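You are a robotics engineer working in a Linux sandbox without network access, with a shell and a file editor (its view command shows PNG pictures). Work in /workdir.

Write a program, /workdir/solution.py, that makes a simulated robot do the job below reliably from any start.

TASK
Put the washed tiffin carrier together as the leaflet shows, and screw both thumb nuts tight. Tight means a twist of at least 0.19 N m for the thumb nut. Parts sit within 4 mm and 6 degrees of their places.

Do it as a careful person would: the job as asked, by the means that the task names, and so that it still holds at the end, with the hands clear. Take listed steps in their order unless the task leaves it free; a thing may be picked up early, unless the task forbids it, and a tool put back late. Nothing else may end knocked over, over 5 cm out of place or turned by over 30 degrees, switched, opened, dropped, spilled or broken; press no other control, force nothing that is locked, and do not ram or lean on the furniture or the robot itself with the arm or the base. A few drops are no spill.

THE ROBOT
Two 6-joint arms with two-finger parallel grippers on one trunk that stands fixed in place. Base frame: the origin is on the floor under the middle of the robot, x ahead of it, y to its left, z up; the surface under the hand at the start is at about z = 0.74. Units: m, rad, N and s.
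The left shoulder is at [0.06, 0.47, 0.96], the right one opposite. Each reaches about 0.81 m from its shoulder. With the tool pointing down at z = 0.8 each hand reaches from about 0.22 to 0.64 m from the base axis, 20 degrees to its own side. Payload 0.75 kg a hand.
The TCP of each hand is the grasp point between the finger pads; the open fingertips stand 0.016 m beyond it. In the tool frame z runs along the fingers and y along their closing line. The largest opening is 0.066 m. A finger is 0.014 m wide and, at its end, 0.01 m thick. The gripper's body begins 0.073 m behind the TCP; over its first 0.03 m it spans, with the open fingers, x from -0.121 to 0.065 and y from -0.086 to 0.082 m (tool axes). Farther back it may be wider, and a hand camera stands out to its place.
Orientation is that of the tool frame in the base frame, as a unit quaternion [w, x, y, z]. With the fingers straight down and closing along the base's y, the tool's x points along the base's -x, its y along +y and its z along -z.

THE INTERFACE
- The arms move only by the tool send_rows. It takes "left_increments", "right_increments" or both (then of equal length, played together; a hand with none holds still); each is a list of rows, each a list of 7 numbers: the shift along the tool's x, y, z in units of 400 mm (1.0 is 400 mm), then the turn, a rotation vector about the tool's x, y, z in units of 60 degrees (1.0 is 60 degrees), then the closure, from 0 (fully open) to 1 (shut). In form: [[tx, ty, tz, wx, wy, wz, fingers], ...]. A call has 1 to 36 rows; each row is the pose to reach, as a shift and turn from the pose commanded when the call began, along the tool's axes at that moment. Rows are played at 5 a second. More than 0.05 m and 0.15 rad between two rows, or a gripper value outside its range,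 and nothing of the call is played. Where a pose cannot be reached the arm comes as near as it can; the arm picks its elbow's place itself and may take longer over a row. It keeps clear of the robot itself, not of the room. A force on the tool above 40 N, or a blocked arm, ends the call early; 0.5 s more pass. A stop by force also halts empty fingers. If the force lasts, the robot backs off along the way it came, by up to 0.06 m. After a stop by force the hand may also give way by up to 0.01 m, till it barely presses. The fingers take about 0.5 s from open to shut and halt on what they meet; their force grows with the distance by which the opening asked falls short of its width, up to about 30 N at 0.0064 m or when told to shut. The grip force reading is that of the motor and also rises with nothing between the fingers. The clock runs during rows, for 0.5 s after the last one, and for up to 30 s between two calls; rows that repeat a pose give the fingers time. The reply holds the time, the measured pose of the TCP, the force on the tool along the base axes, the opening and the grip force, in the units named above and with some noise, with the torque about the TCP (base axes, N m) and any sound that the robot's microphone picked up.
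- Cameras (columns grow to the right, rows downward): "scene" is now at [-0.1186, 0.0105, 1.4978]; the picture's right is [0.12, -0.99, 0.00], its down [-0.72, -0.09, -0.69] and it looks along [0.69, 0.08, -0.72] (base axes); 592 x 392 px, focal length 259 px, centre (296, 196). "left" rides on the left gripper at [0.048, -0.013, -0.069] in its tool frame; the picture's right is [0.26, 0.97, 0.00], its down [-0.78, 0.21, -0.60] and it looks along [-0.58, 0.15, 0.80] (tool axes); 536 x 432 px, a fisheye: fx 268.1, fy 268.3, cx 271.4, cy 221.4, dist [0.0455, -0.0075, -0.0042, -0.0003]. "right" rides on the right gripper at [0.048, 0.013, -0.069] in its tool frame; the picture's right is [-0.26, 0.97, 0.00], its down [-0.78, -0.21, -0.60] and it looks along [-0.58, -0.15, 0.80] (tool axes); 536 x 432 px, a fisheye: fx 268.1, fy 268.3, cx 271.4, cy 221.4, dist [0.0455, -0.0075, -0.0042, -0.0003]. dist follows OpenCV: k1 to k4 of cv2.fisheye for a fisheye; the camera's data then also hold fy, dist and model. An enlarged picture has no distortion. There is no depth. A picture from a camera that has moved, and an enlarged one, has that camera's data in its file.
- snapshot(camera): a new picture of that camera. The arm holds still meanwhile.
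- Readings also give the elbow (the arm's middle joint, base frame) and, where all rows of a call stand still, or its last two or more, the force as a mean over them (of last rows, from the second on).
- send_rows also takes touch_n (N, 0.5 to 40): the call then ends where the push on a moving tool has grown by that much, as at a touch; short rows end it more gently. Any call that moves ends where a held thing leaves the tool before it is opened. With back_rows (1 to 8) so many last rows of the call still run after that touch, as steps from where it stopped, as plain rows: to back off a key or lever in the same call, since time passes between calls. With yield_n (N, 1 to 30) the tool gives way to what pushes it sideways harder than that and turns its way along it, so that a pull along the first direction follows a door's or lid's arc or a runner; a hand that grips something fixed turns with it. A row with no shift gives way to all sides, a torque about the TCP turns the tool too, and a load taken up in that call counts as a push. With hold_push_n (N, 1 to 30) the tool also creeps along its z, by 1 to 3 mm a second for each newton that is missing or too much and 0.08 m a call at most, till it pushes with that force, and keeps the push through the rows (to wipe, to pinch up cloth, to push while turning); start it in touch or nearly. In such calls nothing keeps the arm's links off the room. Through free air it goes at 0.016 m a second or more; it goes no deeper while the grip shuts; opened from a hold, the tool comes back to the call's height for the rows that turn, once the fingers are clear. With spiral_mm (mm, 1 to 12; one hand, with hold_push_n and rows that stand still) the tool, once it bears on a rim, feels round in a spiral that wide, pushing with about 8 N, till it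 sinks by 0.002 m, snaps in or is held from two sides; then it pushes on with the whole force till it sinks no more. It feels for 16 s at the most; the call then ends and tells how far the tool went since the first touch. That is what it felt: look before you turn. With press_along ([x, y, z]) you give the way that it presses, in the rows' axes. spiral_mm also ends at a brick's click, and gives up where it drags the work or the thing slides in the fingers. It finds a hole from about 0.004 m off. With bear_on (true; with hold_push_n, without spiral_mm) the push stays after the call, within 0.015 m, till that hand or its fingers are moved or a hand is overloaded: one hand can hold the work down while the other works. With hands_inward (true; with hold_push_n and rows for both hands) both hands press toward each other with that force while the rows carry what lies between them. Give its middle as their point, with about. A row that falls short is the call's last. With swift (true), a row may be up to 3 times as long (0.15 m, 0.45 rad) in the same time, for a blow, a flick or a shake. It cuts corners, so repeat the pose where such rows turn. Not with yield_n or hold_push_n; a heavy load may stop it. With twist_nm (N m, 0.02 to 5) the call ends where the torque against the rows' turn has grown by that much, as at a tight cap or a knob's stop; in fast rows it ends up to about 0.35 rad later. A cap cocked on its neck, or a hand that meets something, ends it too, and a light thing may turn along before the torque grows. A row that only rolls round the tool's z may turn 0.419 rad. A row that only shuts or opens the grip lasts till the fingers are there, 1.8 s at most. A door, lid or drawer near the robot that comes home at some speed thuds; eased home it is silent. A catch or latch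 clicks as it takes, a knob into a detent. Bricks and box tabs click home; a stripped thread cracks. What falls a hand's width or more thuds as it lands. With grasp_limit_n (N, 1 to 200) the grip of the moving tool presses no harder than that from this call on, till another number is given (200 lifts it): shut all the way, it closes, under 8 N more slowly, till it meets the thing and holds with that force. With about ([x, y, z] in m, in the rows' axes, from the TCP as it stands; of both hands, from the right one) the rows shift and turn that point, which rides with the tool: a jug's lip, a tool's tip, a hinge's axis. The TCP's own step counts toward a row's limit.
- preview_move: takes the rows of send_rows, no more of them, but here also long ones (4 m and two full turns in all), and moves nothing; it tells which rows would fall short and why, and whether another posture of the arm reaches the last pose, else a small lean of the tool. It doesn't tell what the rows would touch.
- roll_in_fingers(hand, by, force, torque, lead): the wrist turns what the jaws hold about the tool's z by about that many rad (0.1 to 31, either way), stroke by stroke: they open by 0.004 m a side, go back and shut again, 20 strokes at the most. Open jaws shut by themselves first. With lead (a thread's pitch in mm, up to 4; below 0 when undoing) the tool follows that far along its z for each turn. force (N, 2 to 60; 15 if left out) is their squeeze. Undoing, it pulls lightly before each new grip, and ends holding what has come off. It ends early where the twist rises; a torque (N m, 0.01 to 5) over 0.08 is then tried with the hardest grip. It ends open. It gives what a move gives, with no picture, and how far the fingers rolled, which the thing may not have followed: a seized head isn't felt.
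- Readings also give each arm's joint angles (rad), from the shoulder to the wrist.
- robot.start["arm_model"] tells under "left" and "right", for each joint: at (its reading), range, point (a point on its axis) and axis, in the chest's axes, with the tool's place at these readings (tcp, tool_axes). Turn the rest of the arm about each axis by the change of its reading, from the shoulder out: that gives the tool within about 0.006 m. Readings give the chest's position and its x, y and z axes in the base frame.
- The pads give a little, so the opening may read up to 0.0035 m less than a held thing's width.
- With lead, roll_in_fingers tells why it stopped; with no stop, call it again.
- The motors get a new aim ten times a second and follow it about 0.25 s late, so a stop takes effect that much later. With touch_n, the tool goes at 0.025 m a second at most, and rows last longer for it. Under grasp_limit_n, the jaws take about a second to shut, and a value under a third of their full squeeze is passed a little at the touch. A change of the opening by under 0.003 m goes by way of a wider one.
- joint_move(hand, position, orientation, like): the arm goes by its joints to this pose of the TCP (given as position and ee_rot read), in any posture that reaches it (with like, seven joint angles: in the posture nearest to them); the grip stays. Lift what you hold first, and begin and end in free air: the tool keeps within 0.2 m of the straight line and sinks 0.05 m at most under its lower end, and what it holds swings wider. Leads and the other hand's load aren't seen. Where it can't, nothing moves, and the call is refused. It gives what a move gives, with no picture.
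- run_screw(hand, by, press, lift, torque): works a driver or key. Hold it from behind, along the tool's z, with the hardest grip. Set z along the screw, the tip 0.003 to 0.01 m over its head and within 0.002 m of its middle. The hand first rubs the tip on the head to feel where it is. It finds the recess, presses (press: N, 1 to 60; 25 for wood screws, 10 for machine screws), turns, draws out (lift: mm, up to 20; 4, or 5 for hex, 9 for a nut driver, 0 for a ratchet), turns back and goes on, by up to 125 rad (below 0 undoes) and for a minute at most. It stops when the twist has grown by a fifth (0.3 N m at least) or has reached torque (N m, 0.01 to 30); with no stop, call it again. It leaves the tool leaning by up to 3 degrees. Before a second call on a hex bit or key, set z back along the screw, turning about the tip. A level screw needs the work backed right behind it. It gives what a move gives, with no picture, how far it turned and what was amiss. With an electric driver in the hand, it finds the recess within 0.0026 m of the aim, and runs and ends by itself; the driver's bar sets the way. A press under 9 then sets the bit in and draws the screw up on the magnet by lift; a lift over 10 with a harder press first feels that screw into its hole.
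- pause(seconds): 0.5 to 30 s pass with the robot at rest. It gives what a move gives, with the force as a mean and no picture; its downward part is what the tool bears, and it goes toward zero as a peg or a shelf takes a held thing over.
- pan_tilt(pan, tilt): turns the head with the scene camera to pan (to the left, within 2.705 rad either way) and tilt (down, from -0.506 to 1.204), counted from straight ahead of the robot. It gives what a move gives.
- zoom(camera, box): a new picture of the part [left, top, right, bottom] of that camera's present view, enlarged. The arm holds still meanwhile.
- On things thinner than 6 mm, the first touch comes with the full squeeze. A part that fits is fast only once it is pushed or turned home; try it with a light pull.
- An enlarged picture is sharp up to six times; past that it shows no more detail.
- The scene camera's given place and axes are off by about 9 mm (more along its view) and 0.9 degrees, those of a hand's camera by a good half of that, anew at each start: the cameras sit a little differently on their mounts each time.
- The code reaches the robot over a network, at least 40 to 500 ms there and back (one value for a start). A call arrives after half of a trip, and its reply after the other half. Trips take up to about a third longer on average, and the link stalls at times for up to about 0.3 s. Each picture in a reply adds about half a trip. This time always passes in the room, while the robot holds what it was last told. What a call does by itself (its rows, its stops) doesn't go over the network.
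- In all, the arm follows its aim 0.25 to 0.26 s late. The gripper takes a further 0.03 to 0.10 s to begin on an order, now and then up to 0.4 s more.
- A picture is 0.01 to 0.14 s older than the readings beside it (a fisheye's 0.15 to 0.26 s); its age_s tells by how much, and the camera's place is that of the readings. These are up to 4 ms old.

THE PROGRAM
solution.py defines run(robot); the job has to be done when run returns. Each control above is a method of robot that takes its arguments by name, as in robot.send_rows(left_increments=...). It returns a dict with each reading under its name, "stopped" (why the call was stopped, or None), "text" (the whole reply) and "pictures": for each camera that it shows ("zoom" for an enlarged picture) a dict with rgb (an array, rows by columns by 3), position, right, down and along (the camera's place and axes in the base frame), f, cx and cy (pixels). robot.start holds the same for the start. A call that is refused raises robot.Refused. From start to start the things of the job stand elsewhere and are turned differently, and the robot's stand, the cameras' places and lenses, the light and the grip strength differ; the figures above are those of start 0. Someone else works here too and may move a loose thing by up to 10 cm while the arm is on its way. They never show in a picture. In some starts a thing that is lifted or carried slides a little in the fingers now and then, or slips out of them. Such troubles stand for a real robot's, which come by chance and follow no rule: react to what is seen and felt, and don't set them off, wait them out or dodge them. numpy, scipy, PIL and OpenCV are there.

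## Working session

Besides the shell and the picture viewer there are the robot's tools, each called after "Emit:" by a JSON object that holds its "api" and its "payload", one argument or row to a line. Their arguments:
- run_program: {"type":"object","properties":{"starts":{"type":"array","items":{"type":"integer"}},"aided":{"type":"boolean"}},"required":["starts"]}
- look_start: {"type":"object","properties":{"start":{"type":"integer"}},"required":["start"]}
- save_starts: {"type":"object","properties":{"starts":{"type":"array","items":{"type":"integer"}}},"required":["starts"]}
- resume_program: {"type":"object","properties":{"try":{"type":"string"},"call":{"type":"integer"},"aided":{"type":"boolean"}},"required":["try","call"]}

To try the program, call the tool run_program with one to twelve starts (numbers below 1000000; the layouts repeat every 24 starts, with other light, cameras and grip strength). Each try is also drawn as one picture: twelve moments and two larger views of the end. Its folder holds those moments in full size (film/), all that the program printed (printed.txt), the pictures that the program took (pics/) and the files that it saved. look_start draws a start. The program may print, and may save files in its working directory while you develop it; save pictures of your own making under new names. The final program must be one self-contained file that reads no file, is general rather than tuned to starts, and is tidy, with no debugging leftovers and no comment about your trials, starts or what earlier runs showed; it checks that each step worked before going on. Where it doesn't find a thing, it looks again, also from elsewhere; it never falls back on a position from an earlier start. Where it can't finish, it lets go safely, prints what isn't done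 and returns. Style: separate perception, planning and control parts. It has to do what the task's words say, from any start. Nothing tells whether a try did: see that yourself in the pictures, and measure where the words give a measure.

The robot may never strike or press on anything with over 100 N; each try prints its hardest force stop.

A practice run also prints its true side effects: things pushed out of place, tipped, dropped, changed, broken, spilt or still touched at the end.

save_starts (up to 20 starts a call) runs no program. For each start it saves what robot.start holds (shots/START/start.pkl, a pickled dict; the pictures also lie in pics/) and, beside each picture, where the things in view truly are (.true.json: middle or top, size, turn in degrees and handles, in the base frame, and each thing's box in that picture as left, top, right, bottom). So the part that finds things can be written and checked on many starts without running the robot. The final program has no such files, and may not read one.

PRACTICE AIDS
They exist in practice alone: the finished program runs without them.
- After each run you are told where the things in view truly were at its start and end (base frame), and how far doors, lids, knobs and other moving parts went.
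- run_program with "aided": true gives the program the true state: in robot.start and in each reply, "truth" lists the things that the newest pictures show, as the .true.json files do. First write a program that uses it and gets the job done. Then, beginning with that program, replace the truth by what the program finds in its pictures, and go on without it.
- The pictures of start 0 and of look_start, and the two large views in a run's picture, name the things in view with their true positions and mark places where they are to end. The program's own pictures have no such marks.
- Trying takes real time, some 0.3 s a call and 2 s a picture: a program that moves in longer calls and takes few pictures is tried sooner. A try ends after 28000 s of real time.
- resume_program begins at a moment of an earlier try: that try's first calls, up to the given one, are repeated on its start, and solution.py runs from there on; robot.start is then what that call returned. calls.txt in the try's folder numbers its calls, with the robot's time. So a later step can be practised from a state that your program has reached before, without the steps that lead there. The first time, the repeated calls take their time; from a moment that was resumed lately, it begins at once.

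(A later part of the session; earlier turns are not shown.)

```bash
cd /workdir/dev; cat p5_arm.py p6_scene.py
```

```text
from p3_parts import *  #DEV
from p4_linkage import *  #DEV

# ======================================================================================
# Control 1: one arm. It learns from its camera where its tool truly is, and leads its
# soft joints by as much as weight and friction hold them back.
# ======================================================================================


class Trouble(Exception):
    """A step did not work out."""


class Link:
    """The robot's controls, with the newest readings."""

    def __init__(self, robot):
        self.robot, self.readings = robot, dict(robot.start)

    def call(self, control, **arguments):
        try:
            reply = getattr(self.robot, control)(**arguments)
        except self.robot.Refused as refusal:
            raise Trouble(f"{control} was refused: {refusal}")
        self.readings.update(reply)
        self.calls = getattr(self, 'calls', 0) + 1  #DEV
        return reply


class ReadingError:
    """The nudge from the tool's read pose to its true one, as a Gaussian process over the postures."""

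    DEVIATIONS = np.r_[[1.2 * DEG] * 3, [2.5 * DEG] * 3,           # offsets of the joints
                       0.15 * DEG, 0.15 * DEG, 1.5 * DEG,          # their give under weight, per N m
                       0.01, 0.01, 0.004, 0.2 * DEG, 0.2 * DEG, DEG,   # offset of the scene camera's frame
                       [MM] * 3, [0.3 * DEG] * 3]                  # error left in the hand camera's mount
    LOCAL = np.diag(np.r_[[1.2 * MM] * 3, [0.3 * DEG] * 3] ** 2)

    def __init__(self, linkage):
        self.linkage = linkage
        self.postures, self.rows, self.errors, self.noises = [], [], [], []
        self.load = 0.0
        self.weights = np.zeros(len(self.DEVIATIONS))

    def features(self, q):
        jacobian, tool = self.linkage.jacobian(q), self.linkage.tool(q)
        rigid = np.tile(np.eye(6), q.shape[:-1] + (1, 1))
        rigid[..., :3, 3:] = np.swapaxes(np.cross(np.eye(3), tool[..., None, :3, 3]), -1, -2)
        own = np.zeros_like(rigid)
        own[..., :3, :3] = own[..., 3:, 3:] = tool[..., :3, :3]
        give = (jacobian * self.linkage.weight(q, self.load)[..., None, :])[..., [1, 2, 4]]
        return np.concatenate([jacobian, give, rigid, own], -1) * self.DEVIATIONS

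    def _local(self, postures):
        return np.kron(np.exp(-np.linalg.norm(postures[:, None] - self.postures, axis=-1) / 0.6), self.LOCAL)

    def learn(self, q, error, noise):
        self.postures.append(q), self.rows.extend(self.features(q)), self.errors.extend(error), self.noises.append(noise)
        rows = np.array(self.rows)
        self._inverse = np.linalg.inv(rows @ rows.T + self._local(np.array(self.postures)) + block_diag(*self.noises))
        self._pulls = self._inverse @ self.errors
        self.weights = rows.T @ self._pulls

    def at(self, q):
        """The expected nudge for each of the postures."""
        nudge = self.features(q) @ self.weights
        if self.postures:
            apart = np.linalg.norm(q[..., None, :] - np.array(self.postures), axis=-1)
            nudge += np.exp(-apart / 0.6) @ self._pulls.reshape(-1, 6) @ self.LOCAL
        return nudge

    def covariance(self, q):
        rows = self.features(q)
        prior = rows @ rows.T + self.LOCAL
        if not self.postures:
            return prior
        between = rows @ np.array(self.rows).T + self._local(q[None])
        return prior - between @ self._inverse @ between.T


class Arm:
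    SAG = np.array([0, 2.9, 3.0, 11, 10, 0]) * 1e-3                # rad per N m of weight
    FRICTION = np.array([5.2, 3.0, 3.0, 2.5, 2.2, 4.8]) * 1e-3     # rad
    LOAD_FRICTION = np.array([0, 1.4, 1.6, 2.5, 0, 0]) * 1e-3      # rad per N m of weight

    def __init__(self, link, name):
        self.link, self.name, self.side = link, name, 1 if name == "left" else -1
        self.linkage = Linkage(link.readings["arm_model"][name], link.readings["chest position"])
        self.error = ReadingError(self.linkage)
        self.given_mount = self.mount = inverse(self.reading) @ View(link.readings["pictures"][name]).given
        self.command, self.closure = None, 0.0      # the command is None while it is not known
        self.held, self.in_hand = None, None

    @property
    def reading(self):
        w, x, y, z = self.link.readings[self.name + "_ee_rot"]
        return pose(self.link.readings[self.name + "_position"], Rotation.from_quat([x, y, z, w]).as_matrix())

    @property
    def opening(self):
        return max(0.0, self.link.readings[self.name + "_gripper_width"])

    @property
    def twist(self):
        """The torque that works against a roll of the tool, with the wrist's own friction."""
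        return -float(self.reading[:3, 2] @ self.link.readings[self.name + "_wrist_torque"])

    @property
    def joints(self):
        return self.linkage.joints(self.reading)

    @property
    def pose(self):
        return self.pose_at(self.joints)

    def pose_at(self, q):
        """Where the tool truly is at these joint readings."""
        return nudged(self.linkage.tool(q), self.error.at(q))

    def joints_for(self, goal):
        """The joint readings at which the tool truly is at the goal."""
        q = self.linkage.joints(goal)
        for _ in range(2):
            q = self.linkage.joints(nudged(goal, -self.error.at(q)))
        return q

    def hand(self, opening=None):
        return hand_shape(round((self.opening if opening is None else opening) / MM), self.side)

    def solids(self, q=None, opening=None):
        """The hand, the forearm and the upper arm in the present posture or in another one."""
        q = self.joints if q is None else q
        elbow, wrist, _, axes = self.linkage.chain(q)
        links = [pose(elbow, axes_from(axes[1], unit(end - elbow))) for end in (wrist, self.linkage.shoulder)]
        return [Node(self.pose_at(q), self.hand(opening))] + [Node(place, LINK) for place in links]

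    def fix_command(self):
        """Makes the commanded pose known exactly, by commanding outright the one that holds the arm where it is."""
        q = self.joints
        self.command = self.linkage.tool(q + self.SAG * self.linkage.weight(q, self.error.load))
        x, y, z, w = Rotation.from_matrix(self.command[:3, :3]).as_quat().tolist()
        self.link.call("joint_move", hand=self.name, position=self.command[:3, 3].tolist(), orientation=[w, x, y, z],
                       like=list(self.link.readings[self.name + "_joint angles"]))

    def play(self, commands, closures=None, **options):
        """Sends the poses as rows, with the present closure unless one is given for each."""
        closures = np.full(len(commands), self.closure) if closures is None else np.array(closures, float)
        for chunk in np.array_split(np.arange(len(commands)), 1 + (len(commands) - 1) // 36):
            relative = inverse(self.command) @ commands[chunk]
            rows = np.c_[relative[:, :3, 3] / 0.4, rotvec(relative) / (60 * DEG), closures[chunk]]
            reply = self.link.call("send_rows", **{self.name + "_increments": rows.tolist()}, **options)
            self.command, self.closure = commands[chunk[-1]], closures[chunk[-1]]
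            if self.held:
                self.held.pose = self.pose @ self.in_hand
            if reply["stopped"]:
                self.command = None
                raise Trouble(f"the {self.name} arm was stopped: {reply['stopped']}")

    def follow(self, path, speed=0.16, relax=True):
        """Runs from the present posture through the postures of the path, and eases in at its end."""
        path = np.r_[self.joints[None], path]
        path = resampled(path, np.abs(np.diff(path, axis=0)).max(1) / 0.02)
        tools = self.linkage.tool(path)
        steps = difference(tools[1:], tools[:-1])
        lengths = np.maximum(np.linalg.norm(steps[:, :3], axis=1) / (0.2 * speed), np.linalg.norm(steps[:, 3:], axis=1) / 0.11)
        rows = resampled(path, lengths, ease=True)[1:]
        moves = np.diff(np.r_[path[:1], rows], axis=0)
        sliding = np.sign(moves) * (np.abs(rows - path[0]).max(0) > 0.0008)
        if relax:
            rows, sliding = np.r_[rows, rows[-1:], rows[-1:]], np.r_[sliding, sliding[-1:], np.zeros((1, 6))]
        weight = self.linkage.weight(rows, self.error.load)
        self.play(self.linkage.tool(rows + self.SAG * weight + sliding * (self.FRICTION + self.LOAD_FRICTION * np.abs(weight))))

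    def straight(self, start, goal):
        """The postures along a straight line between two poses."""
        step = difference(goal, start)
        count = int(max(norm(step[:3]) / 0.01, norm(step[3:]) / 0.1)) + 1
        return self.joints_for(nudged(start, np.outer(np.arange(1, count + 1) / count, step)))

    def move(self, *goals, speed=0.06, relax=True):
        path = np.concatenate([self.straight(*leg) for leg in zip((self.pose,) + goals, goals)])
        if self.linkage.room(path).min() < 0:
            raise Trouble(f"the {self.name} arm cannot reach that far")
        self.follow(path, speed, relax)

    def grip(self, opening, **options):
        self.closure = float(np.clip(1 - opening / WIDEST, 0, 1))
        self.play(np.array([self.command] * 2), **options)

    def roll(self, middle, steps):
        """Rolls the tool about the command middle; a step is an angle, an advance along the tool and an opening."""
        angles, advances, openings = np.transpose(steps)
        self.play(middle @ pose(np.outer(advances, EZ), rot(np.outer(angles, EZ))), 1 - openings / WIDEST)

    def hold(self, part):
        """Notes that the hand now carries the part, or nothing."""
        self.error.load = part.kind.mass if part else 0.0
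        self.held, self.in_hand = part, part and inverse(self.pose) @ part.pose


def resampled(path, lengths, ease=False):
    """Points along a path whose legs have these lengths, at most one unit apart."""
    along = np.r_[0, np.cumsum(lengths + 1e-9)]
    if ease:
        count = int(along[-1]) + 4
        pace = np.minimum(1, np.minimum(0.45 * np.arange(1, count + 1), 0.3 * np.arange(count, 0, -1) - 0.15))
        marks = np.r_[0, np.cumsum(pace)] / pace.sum() * along[-1]
    else:
        marks = np.union1d(along, np.arange(along[-1]))
    return np.stack([np.interp(marks, along, values) for values in path.T], 1)
from p3_parts import *  #DEV
from itertools import permutations

# ======================================================================================
# Perception 3: what lies where. The scene camera, set level by the board, gives the frame
# in which everything is placed.
# ======================================================================================


class Part(Node):
    """One part of the carrier; its pose is None until it has been found."""

    def __init__(self, kind):
        super().__init__(None, kind.shape)
        self.kind, self.name, self.colour = kind, kind.name, None
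        self.seat, self.seated = None, False        # its place in the frame's axes, and whether it is there
        self.turns, self.twist = 0, 0.0             # of a nut: how far it has been run down, and how tight it is

    def belief(self, shift, turn):
        """As spread; a round part keeps its turn about its own axis, which no picture shows."""
        spin = np.r_[0, 0, 0, self.pose[:3, 2]] * self.kind.round / (0.1 * DEG)
        return spread(shift, turn) + np.outer(spin, spin)


class Scene:
    def __init__(self):
        self.trunk = Node(pose(), trunk_shape())
        self.board, self.leaflet = Node(None, board_shape()), Node(None, leaflet_shape())
        self.frame, self.lid, self.handle = Part(FRAME), Part(LID), Part(HANDLE)
        self.tins, self.nuts = [Part(TIN) for _ in range(3)], [Part(NUT) for _ in range(2)]
        self.parts = [*self.tins, self.lid, self.frame, self.handle, *self.nuts]

    def solids(self, *left_out):
        return [node for node in (self.trunk, self.leaflet, *self.parts) if node.pose is not None and node not in left_out]

    def board_margin(self, points):
        """How far inside the board's rim the points lie."""
        return (BOARD_SIZE[:2] / 2 - np.abs(apply(inverse(self.board.pose), points)[..., :2])).min(-1)

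    def level(self, points, margin=0.0):
        """The height of the board or the table under the points."""
        return TABLE_TOP + BOARD_SIZE[2] * (self.board_margin(points) > -margin)

    def set_order(self, tins):
        """Gives each part its seat, with the tins in this order from the bottom up."""
        self.tins = tins
        for layer, part in enumerate([*tins, self.lid]):
            part.seat = pose(EZ * (BASE_TOP + layer * TIN_PITCH))
        self.handle.seat = shifted(self.lid.seat, EZ * 10 * MM)

    def choose_rod(self, nut):
        """Gives the nut the rod that is left over, or else the one on its side of the other nut."""
        other = self.nuts[nut is self.nuts[0]]
        beside = self.frame if other.pose is None else other
        side = -other.seat[0, 3] if other.seated else (nut.pose[1, 3] - beside.pose[1, 3]) * self.frame.pose[1, 0]
        nut.seat = pose((np.copysign(ROD_X, side), 0, THREAD_START))

    def work_area(self):
        reach = BOARD_SIZE[:2] / 2 + 0.11
        return np.maximum(self.board.pose[:2, 3] - reach, (TRUNK_FRONT, -1)), self.board.pose[:2, 3] + reach

    def follow_frame(self):
        """Puts the seated parts where the frame now stands."""
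        for part in self.parts:
            if part.seated:
                part.pose = self.frame.pose @ part.seat

    def on_rim(self, part):
        """Whether the part may be propped on the board's rim."""
        margins = self.board_margin(apply(part.pose, part.shape.skin))
        return margins.min() < 4 * MM and margins.max() > -4 * MM and self.board_margin(part.pose[:3, 3]) < 0.015

    def resting_belief(self, part, shift=0.02):
        rise, tilt = (5 * MM, 0.5 * BOARD_SIZE[2] / part.shape.radius) if self.on_rim(part) else (1 * MM, 0)
        return part.belief((shift, shift, rise), np.array([1, 1, 20]) * DEG + tilt)

    def off_seat(self, part):
        """How far the part is from its seat, in the frame's axes, apart from turns that leave it the same."""
        off = inverse(self.frame.pose @ part.seat) @ part.pose
        return off[:3, 3], max(tilt_of(off), 0 if part.kind.round else abs(wrap(yaw_of(off), np.pi)))

    def overlaps(self, part):
        """Whether the part, as placed, would run through something else."""
        middle = apply(part.pose, part.shape.skin.mean(0))
        return any(clearance(part, other) < -3 * MM or
                   (isinstance(other, Part) and norm((other.pose[:3, 3] - middle)[:2]) < 0.6 * other.shape.radius
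                    and other.kind in (TIN, LID, NUT))
                   for other in self.solids(part))


def seat_play(part):
    """How firmly a seated part keeps its place in the frame."""
    return spread(mm(0.4, 0.4, 2) if part.kind is NUT else 1.2 * MM, np.array([1.5, 1.5, 1]) * DEG)


def clearance(a, b):
    """The gap between two things, or some lower bound of it if they are far apart."""
    far = norm(a.pose[:3, 3] - b.pose[:3, 3]) - a.shape.radius - b.shape.radius
    return far if far > 0.03 else a.shape.distance(apply(inverse(a.pose) @ b.pose, b.shape.skin))


SLACK = 2       # pixels by which an edge may be off in a coarse search


def spots_between(low, high, step):
    counts = np.ceil((np.array(high) - low) / step).astype(int)
    x, y = (low[k] + (np.arange(counts[k]) + 0.5) / counts[k] * (high[k] - low[k]) for k in (0, 1))
    return grid(x, y, 0, 0, 0, 0)[:, :3]


def sweep(view, shape, stances, spots, cell, slack):
    """Slides the shape's outline round each spot in each stance; returns (score, stance, spot), the best first."""
    found, middle = [], shape.skin.mean(0)
    for spot in spots:
        if not view.busy(spot, 0.55 * cell + shape.radius, slack):
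            continue
        offsets = grid(*[span(0.55 * cell, slack / view.scale(spot))] * 2, 0, 0, 0, 0)[:, :3]
        centre = spot + EZ * middle[2]
        shifts = view.project(centre + offsets) - view.project(centre)
        for stance in stances:
            thing = Node(shifted(stance, spot), shape)
            outline = Outline(view, thing, (), gap=view.scale(spot) * min(shape.radius / 8, 0.02), margin=-60)
            if len(outline) > 12:
                scores = outline.slid(shifts, slack)
                found.append((scores.max(), stance, spot + offsets[scores.argmax()]))
    return sorted(found, key=lambda entry: -entry[0])


def support(views, thing, screens):
    """The share of the thing's outlines that the pictures bear out, and how much of them there is to see."""
    outlines = [Outline(view, thing, screens) for view in views]
    seen = sum(len(outline) for outline in outlines)
    return sum(outline.support() * len(outline) for outline in outlines) / max(seen, 1), seen


def in_sight(view, thing, screens):
    """Whether most of what the thing would show lies in the picture and is not hidden."""
    return len(Outline(view, thing, screens)) > 0.7 * len(Outline(view, thing, (), margin=-1000))


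def best_fit(views, thing, starts, belief, screens, reaches=(8, 4, 2)):
    """Fits the thing from each of the starts, with the belief that belief(thing) gives; it stays where it fits best."""
    fits = []
    for start in starts:
        thing.pose = start
        adjust(views, [thing], {thing: belief(thing)}, screens, reaches)
        fits.append((support(views, thing, screens)[0], thing.pose))
    thing.pose = max(fits, key=lambda entry: entry[0])[1]


def nut_attitudes(scene, view, nut):
    """The poses in which a nut may lie and still show in the same place."""
    middle = EZ * 10 * MM
    stances, pixel = NUT.stances(45 * DEG), view.project(apply(nut.pose, middle))
    heights = stances[:, 2] @ np.r_[middle, 1] + scene.level(nut.pose[:3, 3])
    if scene.on_rim(nut):
        leans = grid((25 * DEG, 50 * DEG, 70 * DEG, 90 * DEG), 0, np.arange(8) * 45 * DEG, 0, 0, 0)[:, :3]
        stances = np.r_[stances, pose(rotation=rot(leans * EZ) @ rot(leans * EX))]
        heights = np.r_[heights, np.full(len(leans), TABLE_TOP + 18 * MM)]
    return [pose(view.on_level(pixel, height) - stance[:3, :3] @ middle, stance[:3, :3]) for stance, height in zip(stances, heights)]


def settle(scene, views, part, screens):
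    """Fits a part that is known within a centimetre or so; returns how well it fits."""
    scale = min(view.scale(part.pose[:3, 3]) for view in views)
    if part.kind in (TIN, FRAME):
        adjust(views, [part], {part: spread((0.01, 0.01, 1e-4), 1e-3)}, screens, reaches=(8 * MM * scale, 3 * MM * scale))
        best_step(views, [part], part, grid(span(2 * MM, 2 * MM), span(2 * MM, 2 * MM), 0, 0, 0, span(90 * DEG, DEG)), 2, screens)
    turns = span(9 * DEG, 1.5 * DEG) if part.kind is HANDLE else 0
    best_step(views, [part], part, grid(span(9 * MM, 1.5 * MM), span(9 * MM, 1.5 * MM), 0, 0, 0, turns), 2, screens)
    starts = nut_attitudes(scene, views[0], part) if part.kind is NUT and scale > 1500 else [part.pose]
    best_fit(views, part, starts, scene.resting_belief, screens, (max(5, 2.5 * MM * scale), 3, 2))
    fit, seen = support(views, part, screens)
    return fit * min(1.0, seen / (0.6 * support(views, part, ())[1] + 1))


def likely_places(scene, view, kind, area, screens, count):
    """Up to count poses, the best first, in which the picture may show a part of this kind."""
    cell = min(0.1, 0.25 * (view.eye[2] - TABLE_TOP))
    spots = spots_between(*area, cell)
    spots[:, 2] = scene.level(spots)
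    stances = kind.stances(12 * DEG if kind is HANDLE else 45 * DEG if kind is NUT else np.pi)
    found, tried, fits = sweep(view, kind.mark, stances, spots, cell, SLACK), [], []
    for score, stance, spot in found:
        if score < max(0.3, 0.5 * found[0][0]) or len(fits) == count:
            break
        if any(norm(spot - other) < 0.02 and (kind is NUT or abs(tilt - tilt_of(stance)) < 0.1) for other, tilt in tried):
            continue
        tried.append((spot, tilt_of(stance)))
        part = Part(kind)
        part.pose = shifted(stance, view.on_level(view.project(spot), scene.level(spot)))
        if not scene.overlaps(part):
            fits.append((settle(scene, [view], part, screens), part.pose))
    print('   likely', kind.name, [(round(f, 2), round(tilt_of(p) / DEG)) for f, p in fits])  #DEV
    return [place for fit, place in sorted(fits, key=lambda entry: -entry[0]) if fit > 0.4]


def rough_board(view):
    """The board's pose, from where the colour that prevails in front of the robot is densest."""
    step, top = 0.01, TABLE_TOP + BOARD_SIZE[2]
    points = np.stack([*np.mgrid[0.05:0.95:step, -0.7:0.7:step], np.full((90, 140), top)], -1)
    tints = chroma(view.colours(view.project(points)))
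    central = tints[(np.abs(points[..., :2] - (0.45, -0.04)) < (0.1, 0.2)).all(-1)]
    alike = np.abs(tints - np.median(central.real) - 1j * np.median(central.imag)) < 0.1
    density = cv2.blur(alike.astype(np.float32), tuple(int(n) for n in BOARD_SIZE[1::-1] / step))
    return pose(points[density > 0.99 * density.max()].mean(0))


def wall_colour(view, tin, screens):
    """The colour of the tin's outside."""
    facing = np.arctan2(*(view.eye - tin.pose[:3, 3])[1::-1])
    points = np.array([tin.pose[:3, 3] + 61 * MM * heading(facing + turn) + EZ * height
                       for turn in span(1.1, 0.05) for height in mm(12, 30, 35, 40)])
    return np.median(view.colours(view.project(points[~hidden_by(screens, view.eye, points)])), axis=0)


def chroma(colours):
    """Colours as complex numbers: the angle is the hue and the length the saturation."""
    return colours @ np.exp(2j * np.pi / 3 * np.arange(3)) / (colours.max(-1) + 5)


def hue_gap(part, other):
    return 0.0 if part.colour is None else abs(np.angle(chroma(part.colour) / chroma(other.colour)))


def stacking_order(view, leaflet, tins):
    """The tins from the bottom up, by which colour is drawn right above which on the leaflet."""
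    low_left, low_right, _, high_left = apply(leaflet.pose, LEAFLET_FACE)
    up, across = np.mgrid[0.02:0.98:300j, 0.02:0.98:420j][..., None]
    colours = view.colours(view.project(low_left + up * (high_left - low_left) + across * (low_right - low_left)))
    white_balance = 200 / np.median(colours, axis=(0, 1))
    drawn, real = chroma(colours * white_balance), chroma(np.array([tin.colour for tin in tins]) * white_balance)
    misses = np.abs(np.angle(drawn[..., None] / real))
    vivid = (np.abs(drawn) > 0.17) & (misses.min(-1) < 35 * DEG)
    patches = [cv2.erode((vivid & (misses.argmin(-1) == k)).astype(np.uint8), np.ones((2, 5))) for k in range(len(tins))]
    above = lambda low, high: sum(int((patches[low][:-rise] & patches[high][rise:]).sum()) for rise in range(2, 10))
    votes = {order: min(above(*pair) for pair in zip(order, order[1:])) for order in permutations(range(len(tins)))}
    best, second = sorted(votes, key=votes.get, reverse=True)[:2]
    print('votes', votes[best], votes[second])  #DEV
    return [tins[k] for k in best] if votes[best] > 2 * votes[second] + 20 else None
```

```bash
cd /workdir/dev; cat p7_eyes.py devtools.py t_plan.py replay.py fake.py; cat ../solution.py | head -40
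```

```text
from p5_arm import *  #DEV
from p6_scene import *  #DEV

# ======================================================================================
# Perception 4: taking pictures, and keeping the scene and the arms' true places up to date.
# ======================================================================================

import devtools as DEV  #DEV
GOOD_FIT = 0.58         # the least support of a part that is there


class Eyes:
    def __init__(self, link, scene, arms):
        self.link, self.scene, self.arms = link, scene, arms
        self.whole = None

    def _with_arms(self, view, *left_out):
        view.screens = view.screens + [node for arm in self.arms if arm not in left_out for node in arm.solids()]
        return view

    def _snapshot(self, name, camera=None):
        return View(self.link.call("snapshot", camera=name)["pictures"][name], camera, name)

    def face_table(self, pan):
        self.link.call("pan_tilt", pan=pan, tilt=0.85)
        self.whole = self._snapshot("scene")

    def _zoom(self, camera, box):
        return self.link.call("zoom", camera=camera, box=[float(edge) for edge in box])["pictures"]["zoom"]

    def close_up(self, things, wide=None):
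        """An enlarged picture of the things, from the head or from the hand that took the wide picture."""
        wide = wide or self.whole
        pixels = wide.project(np.concatenate([apply(thing.pose, thing.shape.skin) for thing in things]))
        half = wide.size / 2 * np.clip(((np.ptp(pixels, axis=0) * 1.1 + 14) / wide.size).max(), 1 / 6 if wide is self.whole else 1 / 3, 1)
        middle = np.clip((pixels.min(0) + pixels.max(0)) / 2, half, wide.size - half)
        view = View(self._zoom(wide.name, np.r_[middle - half, middle + half]), wide.camera)
        view.screens = wide.screens
        return self._with_arms(view) if wide is self.whole else view

    def overview(self):
        """Two enlarged pictures side by side, which together show the table."""
        width, height = self.whole.size / 3
        bottom = np.clip(self.whole.project((TRUNK_FRONT, 0, TRUNK_TOP))[1] + 4, height, 3 * height)
        boxes = [np.array([left, bottom - height, left + width, bottom]) for left in (0.5 * width, 1.5 * width)]
        tiles = [self._zoom("scene", box) for box in boxes]
        gains = [self.whole.rgb[top:low, left:right].mean((0, 1)) / tile["rgb"].mean((0, 1))
                 for tile, (left, top, right, low) in zip(tiles, np.round(boxes).astype(int))]
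        joined = np.hstack([tile["rgb"] * gain for tile, gain in zip(tiles, gains)])
        return self._with_arms(View(dict(tiles[0], rgb=joined), self.whole.camera))

    def find_furniture(self, overview):
        """Finds the board and the leaflet, and sets the scene camera level by the board."""
        board, leaflet, camera, trunk = self.scene.board, self.scene.leaflet, self.whole.camera, self.scene.trunk
        board.pose = rough_board(self.whole)
        best_step([self.whole], [board], board, grid(*[span(0.03, 0.005)] * 2, 0, 0, 0, span(12 * DEG, DEG)), 2, [trunk])
        adjust([overview], [board], {board: spread((0.05, 0.05, 1e-4), (1e-4, 1e-4, 0.1)), camera: spread(0.009, DEG)},
               [trunk], reaches=(12, 8, 5, 3, 2))
        spots = spots_between((0.6, -0.5), (1.0, 0.5), 0.1) + EZ * TABLE_TOP
        stances = pose(rotation=rot(np.outer(span(12 * DEG, 3 * DEG), EZ)))
        leaflet.pose = shifted(*sweep(self.whole, leaflet.shape, stances, spots, 0.1, 2)[0][1:])
        adjust([self.whole], [leaflet], {leaflet: spread((0.05, 0.05, MM), (0.003, 0.003, 0.1))}, reaches=(5, 3, 2))
        return min(support([overview], board, [trunk])[0], support([self.whole], leaflet, [])[0])

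    def search(self, view, parts, area):
        """Looks for the parts in one picture, and checks each likely place in a close-up."""
        scene, wide = self.scene, view if view.name else None
        for part in parts:
            part.pose = None
        for screen in scene.solids() + view.screens:
            view.blank(screen, SLACK)
        for kind in dict.fromkeys(part.kind for part in parts):
            wanted, found = [part for part in parts if part.kind is kind], Part(kind)
            for found.pose in likely_places(scene, view, kind, area, scene.solids(), len(wanted) + 3):
                if not wanted or scene.overlaps(found):
                    continue
                near = self.close_up([found], wide)
                fit = settle(scene, [near], found, scene.solids())
                print(f'  {kind.name} sweep 0.00 fit {fit:.2f}', found.pose[:3, 3].round(3), round(tilt_of(found.pose) / DEG))  #DEV
                DEV.show(near, [found], scene.solids(), 'found')  #DEV
                if fit > GOOD_FIT:
                    found.colour = wall_colour(near, found, scene.solids()) if kind is TIN else None
                    part = min(wanted, key=lambda part: hue_gap(part, found))
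                    part.pose, part.colour = found.pose, found.colour
                    wanted.remove(part)
                    view.blank(part, SLACK)

    def hand_view(self, arm):
        """A picture from the hand, with its camera placed as the arm believes."""
        view = self._snapshot(arm.name, Node(arm.pose @ arm.mount))
        own_hand = hand_shape(round(arm.opening / MM), arm.side, camera=False)
        view.screens.append(Rider(view.camera, inverse(arm.mount), own_hand))
        return self._with_arms(view, arm)

    def examine(self, arm, part):
        """Places a part as the hand before it sees it, seeking round about if need be; tells whether it was found."""
        spot = part.pose[:2, 3]
        found = self.observe([arm], [part])[0] > GOOD_FIT
        if part.kind is NUT:
            near = self.close_up([part], self.hand_view(arm))
            fit = settle(self.scene, [near], part, self.scene.solids(part))
            DEV.log('nut', '%.2f' % fit, part.pose[:3, 3].round(3), part.pose[:3, 2].round(2)); DEV.truth('nut', near=part.pose); DEV.show(near, [part], [], 'nut')  #DEV
            found = fit > GOOD_FIT
        if not found:
            self.search(self.hand_view(arm), [part], (spot - 0.13, spot + 0.13))
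        return part.pose is not None

    def find_stack(self, overview):
        """Follows the frame, with the parts that sit in it, to where it now stands."""
        scene = self.scene
        top = [part for part in [*scene.tins, scene.handle] if part.seated][-1]
        stack = [scene.frame] + [part for part in scene.parts if part.seated]
        for reach in (0.01, 0.13):
            spot = scene.frame.pose[:3, 3]
            stances = nudged(pose(EZ * top.seat[2, 3], scene.frame.pose[:3, :3]), grid(0, 0, 0, 0, 0, span(6 * reach, 6 * DEG)))
            spots = spots_between(spot[:2] - reach, spot[:2] + reach, 0.1) + EZ * spot[2]
            for _, stance, spot in sweep(overview, top.shape, stances, spots, min(0.1, 2 * reach), SLACK)[:1]:
                scene.frame.pose = pose(spot, stance[:3, :3])
            scene.follow_frame()
            near, ties = self.close_up(stack), {part: Rider(scene.frame, part.seat, part.shape) for part in stack[1:]}
            adjust([near], stack, {scene.frame: scene.resting_belief(scene.frame), **{part: seat_play(part) for part in ties}},
                   scene.solids(), (12, 6, 3, 2), ties)
            fit = support([near], top, scene.solids())[0]
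            DEV.show(near, stack, [], 'stack'); DEV.log('stack at', scene.frame.pose[:3, 3].round(3), '%.2f' % fit)  #DEV
            scene.follow_frame()
            if fit > GOOD_FIT:
                return
        raise Trouble("the frame with its tins was not found")

    def find_mount(self, arm):
        """Finds where the hand's camera sits, from how it sees the fingers."""
        view = self._snapshot(arm.name, Node(arm.given_mount))
        fingers = Node(pose(), finger_edges(round(arm.opening / MM, 1)))
        best_step([view], [fingers], view.camera, grid(span(0.012, 0.002), span(0.012, 0.002), span(0.015, 0.003), 0, 0, 0), 3)
        adjust([view], [fingers], {view.camera: spread(0.005, 0.5 * DEG)}, reaches=(6, 3, 2), before={view.camera: arm.given_mount})
        arm.mount = view.camera.pose
        DEV.show(view, [fingers], [], 'mount')  #DEV
        DEV.log('mount', arm.name, DEV.fmt(difference(arm.mount, arm.given_mount)), support([view], fingers, [])[0])  #DEV
        return support([view], fingers, [])[0]

    def observe(self, arms, focus=(), head=False):
        """Fits the hands' cameras and the parts in focus to new pictures, and teaches the arms where they are.

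        The parts in focus are left placed just as the first hand sees them. Returns how well each of them fits.
        """
        scene, carried = self.scene, [arm.held for arm in self.arms if arm.held]
        views = [self.hand_view(arm) for arm in arms] + ([self.close_up(focus)] if head else [])
        standing = [scene.board] + scene.solids(scene.trunk, *carried)
        before = {node: node.pose for node in standing + carried + [view.camera for view in views]}
        beliefs = {node: spread(mm(2, 2, 1), np.array([0.4, 0.4, 1]) * DEG) for node in standing}
        beliefs.update({part: scene.resting_belief(part, 5 * MM) for part in [scene.frame, *focus] if part in standing})
        for part in scene.parts:
            if part.seated:
                before[part], beliefs[part] = Rider(scene.frame, part.seat, part.shape), seat_play(part)
        for arm, view in zip(arms, views):
            to_camera = lever(view.eye - arm.pose[:3, 3])
            covariance = to_camera @ (2 * arm.error.covariance(arm.joints)) @ to_camera.T
            view.screens += [Rider(view.camera, inverse(arm.mount) @ arm.in_hand, arm.held.shape)] if arm.held else []
            likeliest_step([view], standing, view.camera, covariance, [scene.trunk])
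            view.screens = view.screens[:len(view.screens) - bool(arm.held)]
            beliefs[view.camera] = np.linalg.inv(covariance)
        for part in carried:
            beliefs[part] = part.belief(4 * MM, 5 * DEG)
            likeliest_step(views, [part], part, np.linalg.inv(beliefs[part]), scene.solids(part))
            best_fit(views, part, [before[part], part.pose], beliefs.get, scene.solids(part))
        covariances = adjust(views, standing + carried, beliefs, [scene.trunk], (6, 3, 2), before)
        fits = [support(views, part, scene.solids(part))[0] for part in focus]
        for view in views: DEV.show(view, standing + carried, [scene.trunk], 'obs')  #DEV
        for arm, view in zip(arms, views):
            seen = [support([view], node, scene.solids(node)) for node in standing]
            borne_out = sum(fit * count for fit, count in seen)
            tool = view.camera.pose @ inverse(arm.mount)
            DEV.log('obs', arm.name, 'surprise', DEV.fmt(difference(tool, arm.pose)), 'fit %.2f of %d' % (borne_out / (1 + sum(c for _, c in seen)), sum(c for _, c in seen)), np.round(fits, 2))  #DEV
            if borne_out > 0.45 * sum(count for _, count in seen) + 20:
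                to_tool = lever(tool[:3, 3] - view.eye)
                noise = to_tool @ covariances[view.camera] @ to_tool.T + np.linalg.inv(spread(0.5 * MM, 0.15 * DEG))
                arm.error.learn(arm.joints, difference(tool, arm.reading), noise)
        as_seen = arms[0].pose @ arms[0].mount @ inverse(views[0].camera.pose) if not carried else pose()
        seen = [part for part, fit in zip(focus, fits) if fit > GOOD_FIT]
        seen += [scene.frame] * any(part.seated for part in seen)
        for node in sorted(standing, key=lambda node: isinstance(before[node], Rider)):
            expected = before[node]
            node.pose = as_seen @ node.pose if node in seen else expected.pose if isinstance(expected, Rider) else expected
        for arm in self.arms:
            arm.hold(arm.held)
        return fits
import os,cv2,numpy as np,time,pickle
from dbg import overlay,fmt
N=[0]; LINK=[None]; SHOW=[True]
def log(*a):
    L=LINK[0]; t=L.readings.get('time_s',0) if L else 0
    with open('log.txt','a') as f: print('%6.1f #%d'%(t,getattr(L,'calls',0)),*a,file=f)
def show(view,things,screens,tag):
    if not SHOW[0]: return
    N[0]+=1; os.makedirs('ov',exist_ok=True)
    cv2.imwrite(f'ov/{N[0]:03d}_{tag}.jpg',overlay(view,things,screens,s=2 if view.size[0]<700 else 1),[1,88]); log('   picture',N[0])
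def truth(name,zmin=0,near=None):
    L=LINK[0]
    for t in L.readings.get('truth',[]) or []:
        if name in t['name'] and t['centre'][2]>zmin and (near is None or np.linalg.norm(near[:3,3]-t['centre'])<(0.12 if name=='frame' else 0.055)): log('   truth',t['name'],t['centre'],t.get('yaw'),t.get('tilt'),t.get('foot_top_z'))
TROUBLES=[0,4]
def troubled():
    TROUBLES[0]+=1
    if TROUBLES[0]>=TROUBLES[1]: raise End('too many troubles')
def state(job):
    S=job.scene
    return dict(parts=[{k:v for k,v in vars(p).items() if k not in('kind','shape')} for p in S.parts],order=[S.parts.index(t) for t in S.tins],board=S.board.pose,leaflet=S.leaflet.pose,whole=job.eyes.whole,nuts=[S.parts.index(t) for t in S.nuts],
        arms=[{k:(S.parts.index(v) if k=='held' and v else v) for k,v in vars(a).items() if k!='link'} for a in job.arms],calls=job.link.calls,readings={k:v for k,v in job.link.readings.items() if k in('arm_model','chest position','pictures')})
def checkpoint(job):
    job.eyes.whole._maps={}
    pickle.dump(state(job),open(f'state{job.link.calls}.pkl','wb')); log('checkpoint',job.link.calls)
def restore(job,st):
    S=job.scene; S.board.pose=st['board']; S.leaflet.pose=st['leaflet']; job.eyes.whole=st['whole']; job.eyes.whole.name='scene'; job.link.calls=st['calls']
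    for p,d in zip(S.parts,st['parts']): vars(p).update(d)
    S.tins=[S.parts[i] for i in st['order']]
    for a,d in zip(job.arms,st['arms']):
        vars(a).update(d)
        if d['held'] is not None: a.held=S.parts[d['held']]
class Recorder:
    """Wraps the robot and writes every reply to tape.pkl."""
    def __init__(s,robot):
        s.robot=robot; s.Refused=robot.Refused; s.start=robot.start; s.f=open('tape.pkl','wb'); s.put('start',{},robot.start)
    def put(s,name,args,r):
        r=dict(r); r['pictures']={k:dict(p,rgb=cv2.imencode('.png',np.asarray(p['rgb']))[1]) for k,p in (r.get('pictures') or {}).items()}
        pickle.dump((name,args,r),s.f); s.f.flush()
    def __getattr__(s,name):
        def call(**a):
            r=getattr(s.robot,name)(**a); s.put(name,a,r); return r
        return call
def tape(folder):
    out=[]
    with open(folder+'/tape.pkl','rb') as f:
        while True:
            try: out.append(pickle.load(f))
            except EOFError: return out
def unpack(r): return dict(r,pictures={k:dict(p,rgb=cv2.imdecode(p['rgb'],1)) for k,p in r['pictures'].items()})
class End(BaseException): pass
class Replay:
    class Refused(Exception): pass
    def __init__(s,folder,first=0,last=10**9):
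        s.T=tape(folder); s.start=dict(unpack(s.T[0][2])); s.i=first; s.last=min(last,len(s.T)-1)
        for n,a,r in s.T[1:first+1]: s.start.update({k:v for k,v in r.items() if k!='pictures'})
    def __getattr__(s,name):
        def call(**a):
            s.i+=1
            if s.i>s.last: raise End('end of tape')
            n,_,r=s.T[s.i]
            if n!=name: raise End(f'tape has {n} at {s.i}, asked {name}')
            return unpack(r)
        return call
def resume(Job,robot,folder,call,first=None):
    st=pickle.load(open(f'/workdir/runs/{folder}/state{call}.pkl','rb')); R=Recorder(robot)
    now=dict(robot.start); R.start=dict(now,**{k:v for k,v in Replay('/workdir/runs/'+(first or folder)).start.items()})
    job=Job(R); job.link.readings.update(now); restore(job,st); return job
import sys,time,io,contextlib; from fake import *; from p9_job import *; from dbg import *
NAMES={'carrier frame':FRAME,'food tin':TIN,'tin lid':LID,'carrying handle':HANDLE,'thumb nut':NUT}
def truth_scene(s,S):
    R=Fake(s)
    T=list(R.D['truth']); T+=[t for t in R.truth if all(norm(np.subtract(t['centre'],u['centre']))>0.01 for u in T)]
    for t in T:
        c=np.array(t['centre'],float); yaw=t.get('yaw',0)*DEG
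        if 'board' in t['name']: S.board.pose=upright(c[0],c[1],0.75,wrap(yaw,np.pi/2))
        if 'leaflet' in t['name']: S.leaflet.pose=upright(c[0],c[1],0.74,wrap(yaw,np.pi/2))
        k=NAMES.get(t['name'])
        if k is None: continue
        p=[p for p in S.parts if p.kind is k and p.pose is None][0]; Rm=rot(EZ*yaw)
        if t['tilt']>5: Rm=rot(EY*t['tilt']*DEG)@Rm if k is HANDLE else rot(-EY*t['tilt']*DEG)@rot(EZ*np.pi/2)
        p.pose=pose(c-Rm[:,2]*t['size'][2]/2,Rm)
    if S.leaflet.pose is None: S.leaflet.pose=upright(0.78,S.board.pose[1,3],0.74)
    S.set_order(S.tins)
class Kin(Fake):
    def __init__(s,n): super().__init__(n); s.job=None; s.rows=0
    def joint_move(s,**k): return {'stopped':None}
def play(self,commands,closures=None,**o):
    L=self.link; L.robot.rows+=len(commands); c=commands[-1]; q=self.linkage.joints(c); t=self.linkage.tool(q-self.SAG*self.linkage.weight(q,self.error.load))
    assert self.linkage.room(self.linkage.joints(commands)).min()>-0.05,'out of range'
    x,y,z,w=Rotation.from_matrix(t[:3,:3]).as_quat(); L.readings[self.name+'_position']=t[:3,3]; L.readings[self.name+'_ee_rot']=[w,x,y,z]; self.command=c
    if closures is not None: self.closure=closures[-1]
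    w=(1-self.closure)*WIDEST; L.readings[self.name+'_gripper_width']=w if w>0.001 else W[0]
    L.readings[self.name+'_wrist_torque']=[0,0,0.5*(w<0.001)]
    if self.held: self.held.pose=self.pose@self.in_hand
W=[0.005]
Arm.play=play; Eyes.observe=lambda s,arms,focus=(),head=False:[1.0]*len(focus); DEV.checkpoint=lambda j:0; DEV.log=lambda *a:0
def examine(s,arm,part):
    W[0]={NUT:0.0245,LID:0.0225,HANDLE:0.01}.get(part.kind,0.005); return True
Eyes.examine=examine
def see(s,arms,nut): s.scene.follow_frame()
Job.see_stack=see
if __name__=='__main__':
  for s in map(int,sys.argv[1:]):
    R=Kin(s); job=Job(R); S=job.scene; truth_scene(s,S); t=time.time()
    for a in job.arms: a.fix_command(); a.follow(a.joints_for(parking(a)[None]))
    buf=io.StringIO(); res='ok'
    with contextlib.redirect_stdout(buf):
        try: job.assemble(); job.withdraw()
        except Trouble as e: res='FAIL %s %s'%(e,job.left_undone())
    out=buf.getvalue(); open(f'/workdir/tmp/plan{s}.txt','w').write(out); import re
    P=[(l.split()[1][0],len(re.findall(r'\(\d, ',l)),max(map(float,re.findall(r'float64\(([\d.]+)',l)))) for l in out.split('\n') if l.startswith('   plan')]
    print(s,res,'%ds rows %d'%(time.time()-t,R.rows),S.frame.pose[:2,3].round(2),round(wrap(yaw_of(S.frame.pose)-np.pi/2,np.pi)/DEG),' '.join(f'{a}{n}:{c:.1f}' for a,n,c in P if n>1 or c>1.2),flush=True)
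"""replay.py RUN [solution]: runs a solution against a recorded tape in /workdir/tmp/replay"""
import sys,os,shutil,runpy,time
os.environ['OMP_NUM_THREADS']=os.environ['OPENBLAS_NUM_THREADS']='1'; sys.path.insert(0,'/workdir/dev')
import devtools as D
folder='/workdir/runs/'+sys.argv[1]; d='/workdir/tmp/replay'; shutil.rmtree(d,ignore_errors=True); os.makedirs(d); os.chdir(d)
t=time.time()
try: runpy.run_path(sys.argv[2] if len(sys.argv)>2 else folder+'/solution.py')['run'](D.Replay(folder))
except D.End as e: print('END',e)
print('took %.0f s'%(time.time()-t))
import pickle,glob,json,cv2,numpy as np
def data(s): return pickle.load(open(glob.glob(f'/workdir/runs/01[23]_start{s}/data.pkl')[0],'rb'))
class Fake:
    """Serves scene pictures from the saved survey pictures."""
    class Refused(Exception): pass
    def __init__(s,n):
        s.start=pickle.load(open(f'/workdir/shots/{n}/start.pkl','rb')); s.D=data(n); s.n=0
        s.truth=json.load(open(f'/workdir/shots/{n}/pics/000_scene.true.json'))['things']
    def pan_tilt(s,**k): return {'pictures':{}}
    def snapshot(s,camera): s.n+=1; return {'pictures':{'scene':s.D['whole']}}
    def zoom(s,camera,box):
        s.n+=1; w=s.D['whole']; k=min(592/(box[2]-box[0]),392/(box[3]-box[1])); W,H=round((box[2]-box[0])*k),round((box[3]-box[1])*k)
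        p=dict(w,f=w['f']*k,cx=(w['cx']-box[0])*k,cy=(w['cy']-box[1])*k); out=None
        for q in sorted([w]+s.D['tiles']+[z for _,z in s.D['zooms']],key=lambda q:q['f']):
            r=p['f']/q['f']; M=np.array([[r,0,p['cx']-0.5-r*(q['cx']-0.5)],[0,r,p['cy']-0.5-r*(q['cy']-0.5)]])
            src=cv2.GaussianBlur(q['rgb'],(0,0),0.4/r) if r<0.8 else q['rgb']
            im=cv2.warpAffine(src,M,(W,H),flags=cv2.INTER_CUBIC,borderMode=cv2.BORDER_REPLICATE); m=cv2.warpAffine(np.ones(q['rgb'].shape[:2],'uint8'),M,(W,H),flags=cv2.INTER_NEAREST)>0
            out=im if out is None else np.where(m[...,None],im,out)
        p['rgb']=out; return {'pictures':{'zoom':p}}
import sys,os; os.environ['OMP_NUM_THREADS']=os.environ['OPENBLAS_NUM_THREADS']='1'; sys.path.insert(0,'/workdir/dev')
from p9_job import *
def tr(L,name,z=0.8):
    return [(t['centre'],t['yaw'],t['tilt'],t['foot_top_z'][0]) for t in L.readings['truth'] if name in t['name'] and t['centre'][2]>z]
def run(robot):
    job=DEV.resume(Job,robot,'022_start0',337,'016_start0'); S=job.scene; E=job.eyes; L=job.link; fr=S.frame; left,right=job.arms
    A,B=sorted(S.nuts,key=lambda n:-n.pose[1,3])
    DEV.log(E.observe([right,left],[B,S.handle],head=True)); DEV.truth('frame')
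    left.grip(0.042); goal=lambda:nut_tool(S,A,35*DEG)
    job.travel(left,backed_off(goal(),0.05)); DEV.log(E.observe([left],[A,S.handle]))
    left.move(backed_off(goal(),0.025),goal()); DEV.log('at hold',DEV.fmt(difference(left.pose,goal())),E.observe([left],[A,S.handle]),DEV.fmt(difference(left.pose,goal())))
    left.grip(0,grasp_limit_n=8); DEV.log('held',left.opening,L.readings['left_finger_force']); DEV.truth('frame')
    E.observe([right],[S.handle]); right.move(nut_tool(S,B)@pose((-0.0015,0,0)),speed=0.02)
    DEV.checkpoint(job)
    arm=right; c0=arm.command; op=1-LOOSE/WIDEST; z=0
    def rows(lst,**o): arm.play(np.array([c0@pose(EZ*z,rot(EZ*a*DEG)) for a,c in lst]),[c for a,c in lst],**o)
    def rep(tag):
        r=L.readings; t=r['right_wrist_torque']
        DEV.log(tag,'read %.1f'%(rotvec(inverse(c0)@arm.reading)[2]/DEG),'tz %.2f'%(np.array(t)@arm.reading[:3,2]),r['right_force'],r['left_force'],arm.opening,[(n[1],n[3]) for n in tr(L,'nut')],tr(L,'frame')[0][:3],tr(L,'handle')[0][2],[l for l in r['text'].split('\n') if 'sound' in l or 'stop' in l or 'hear' in l])
        return abs(np.array(t)@arm.reading[:3,2])
    high=0; a0=0
    for k in range(18):
        rows([(a0,op),(a0*0.4,op),(-10,op),(-26,op),(-26,op),(-26,1),(-26,1)])
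        a=-26; t=0
        while a<26:
            step=26 if (t<0.16 and not high) else 6.5
            rows([(a+step/2,1),(a+step,1),(a+step,1)]); a+=step; t=rep('stroke %d a %.0f'%(k,a))
        a0=a; z+=0.00014
        if t>0.16: high+=1
        if high>=3: break
    rows([(a0,op),(a0,op),(a0/2,op),(0,op),(0,op)]); rep('end')
```

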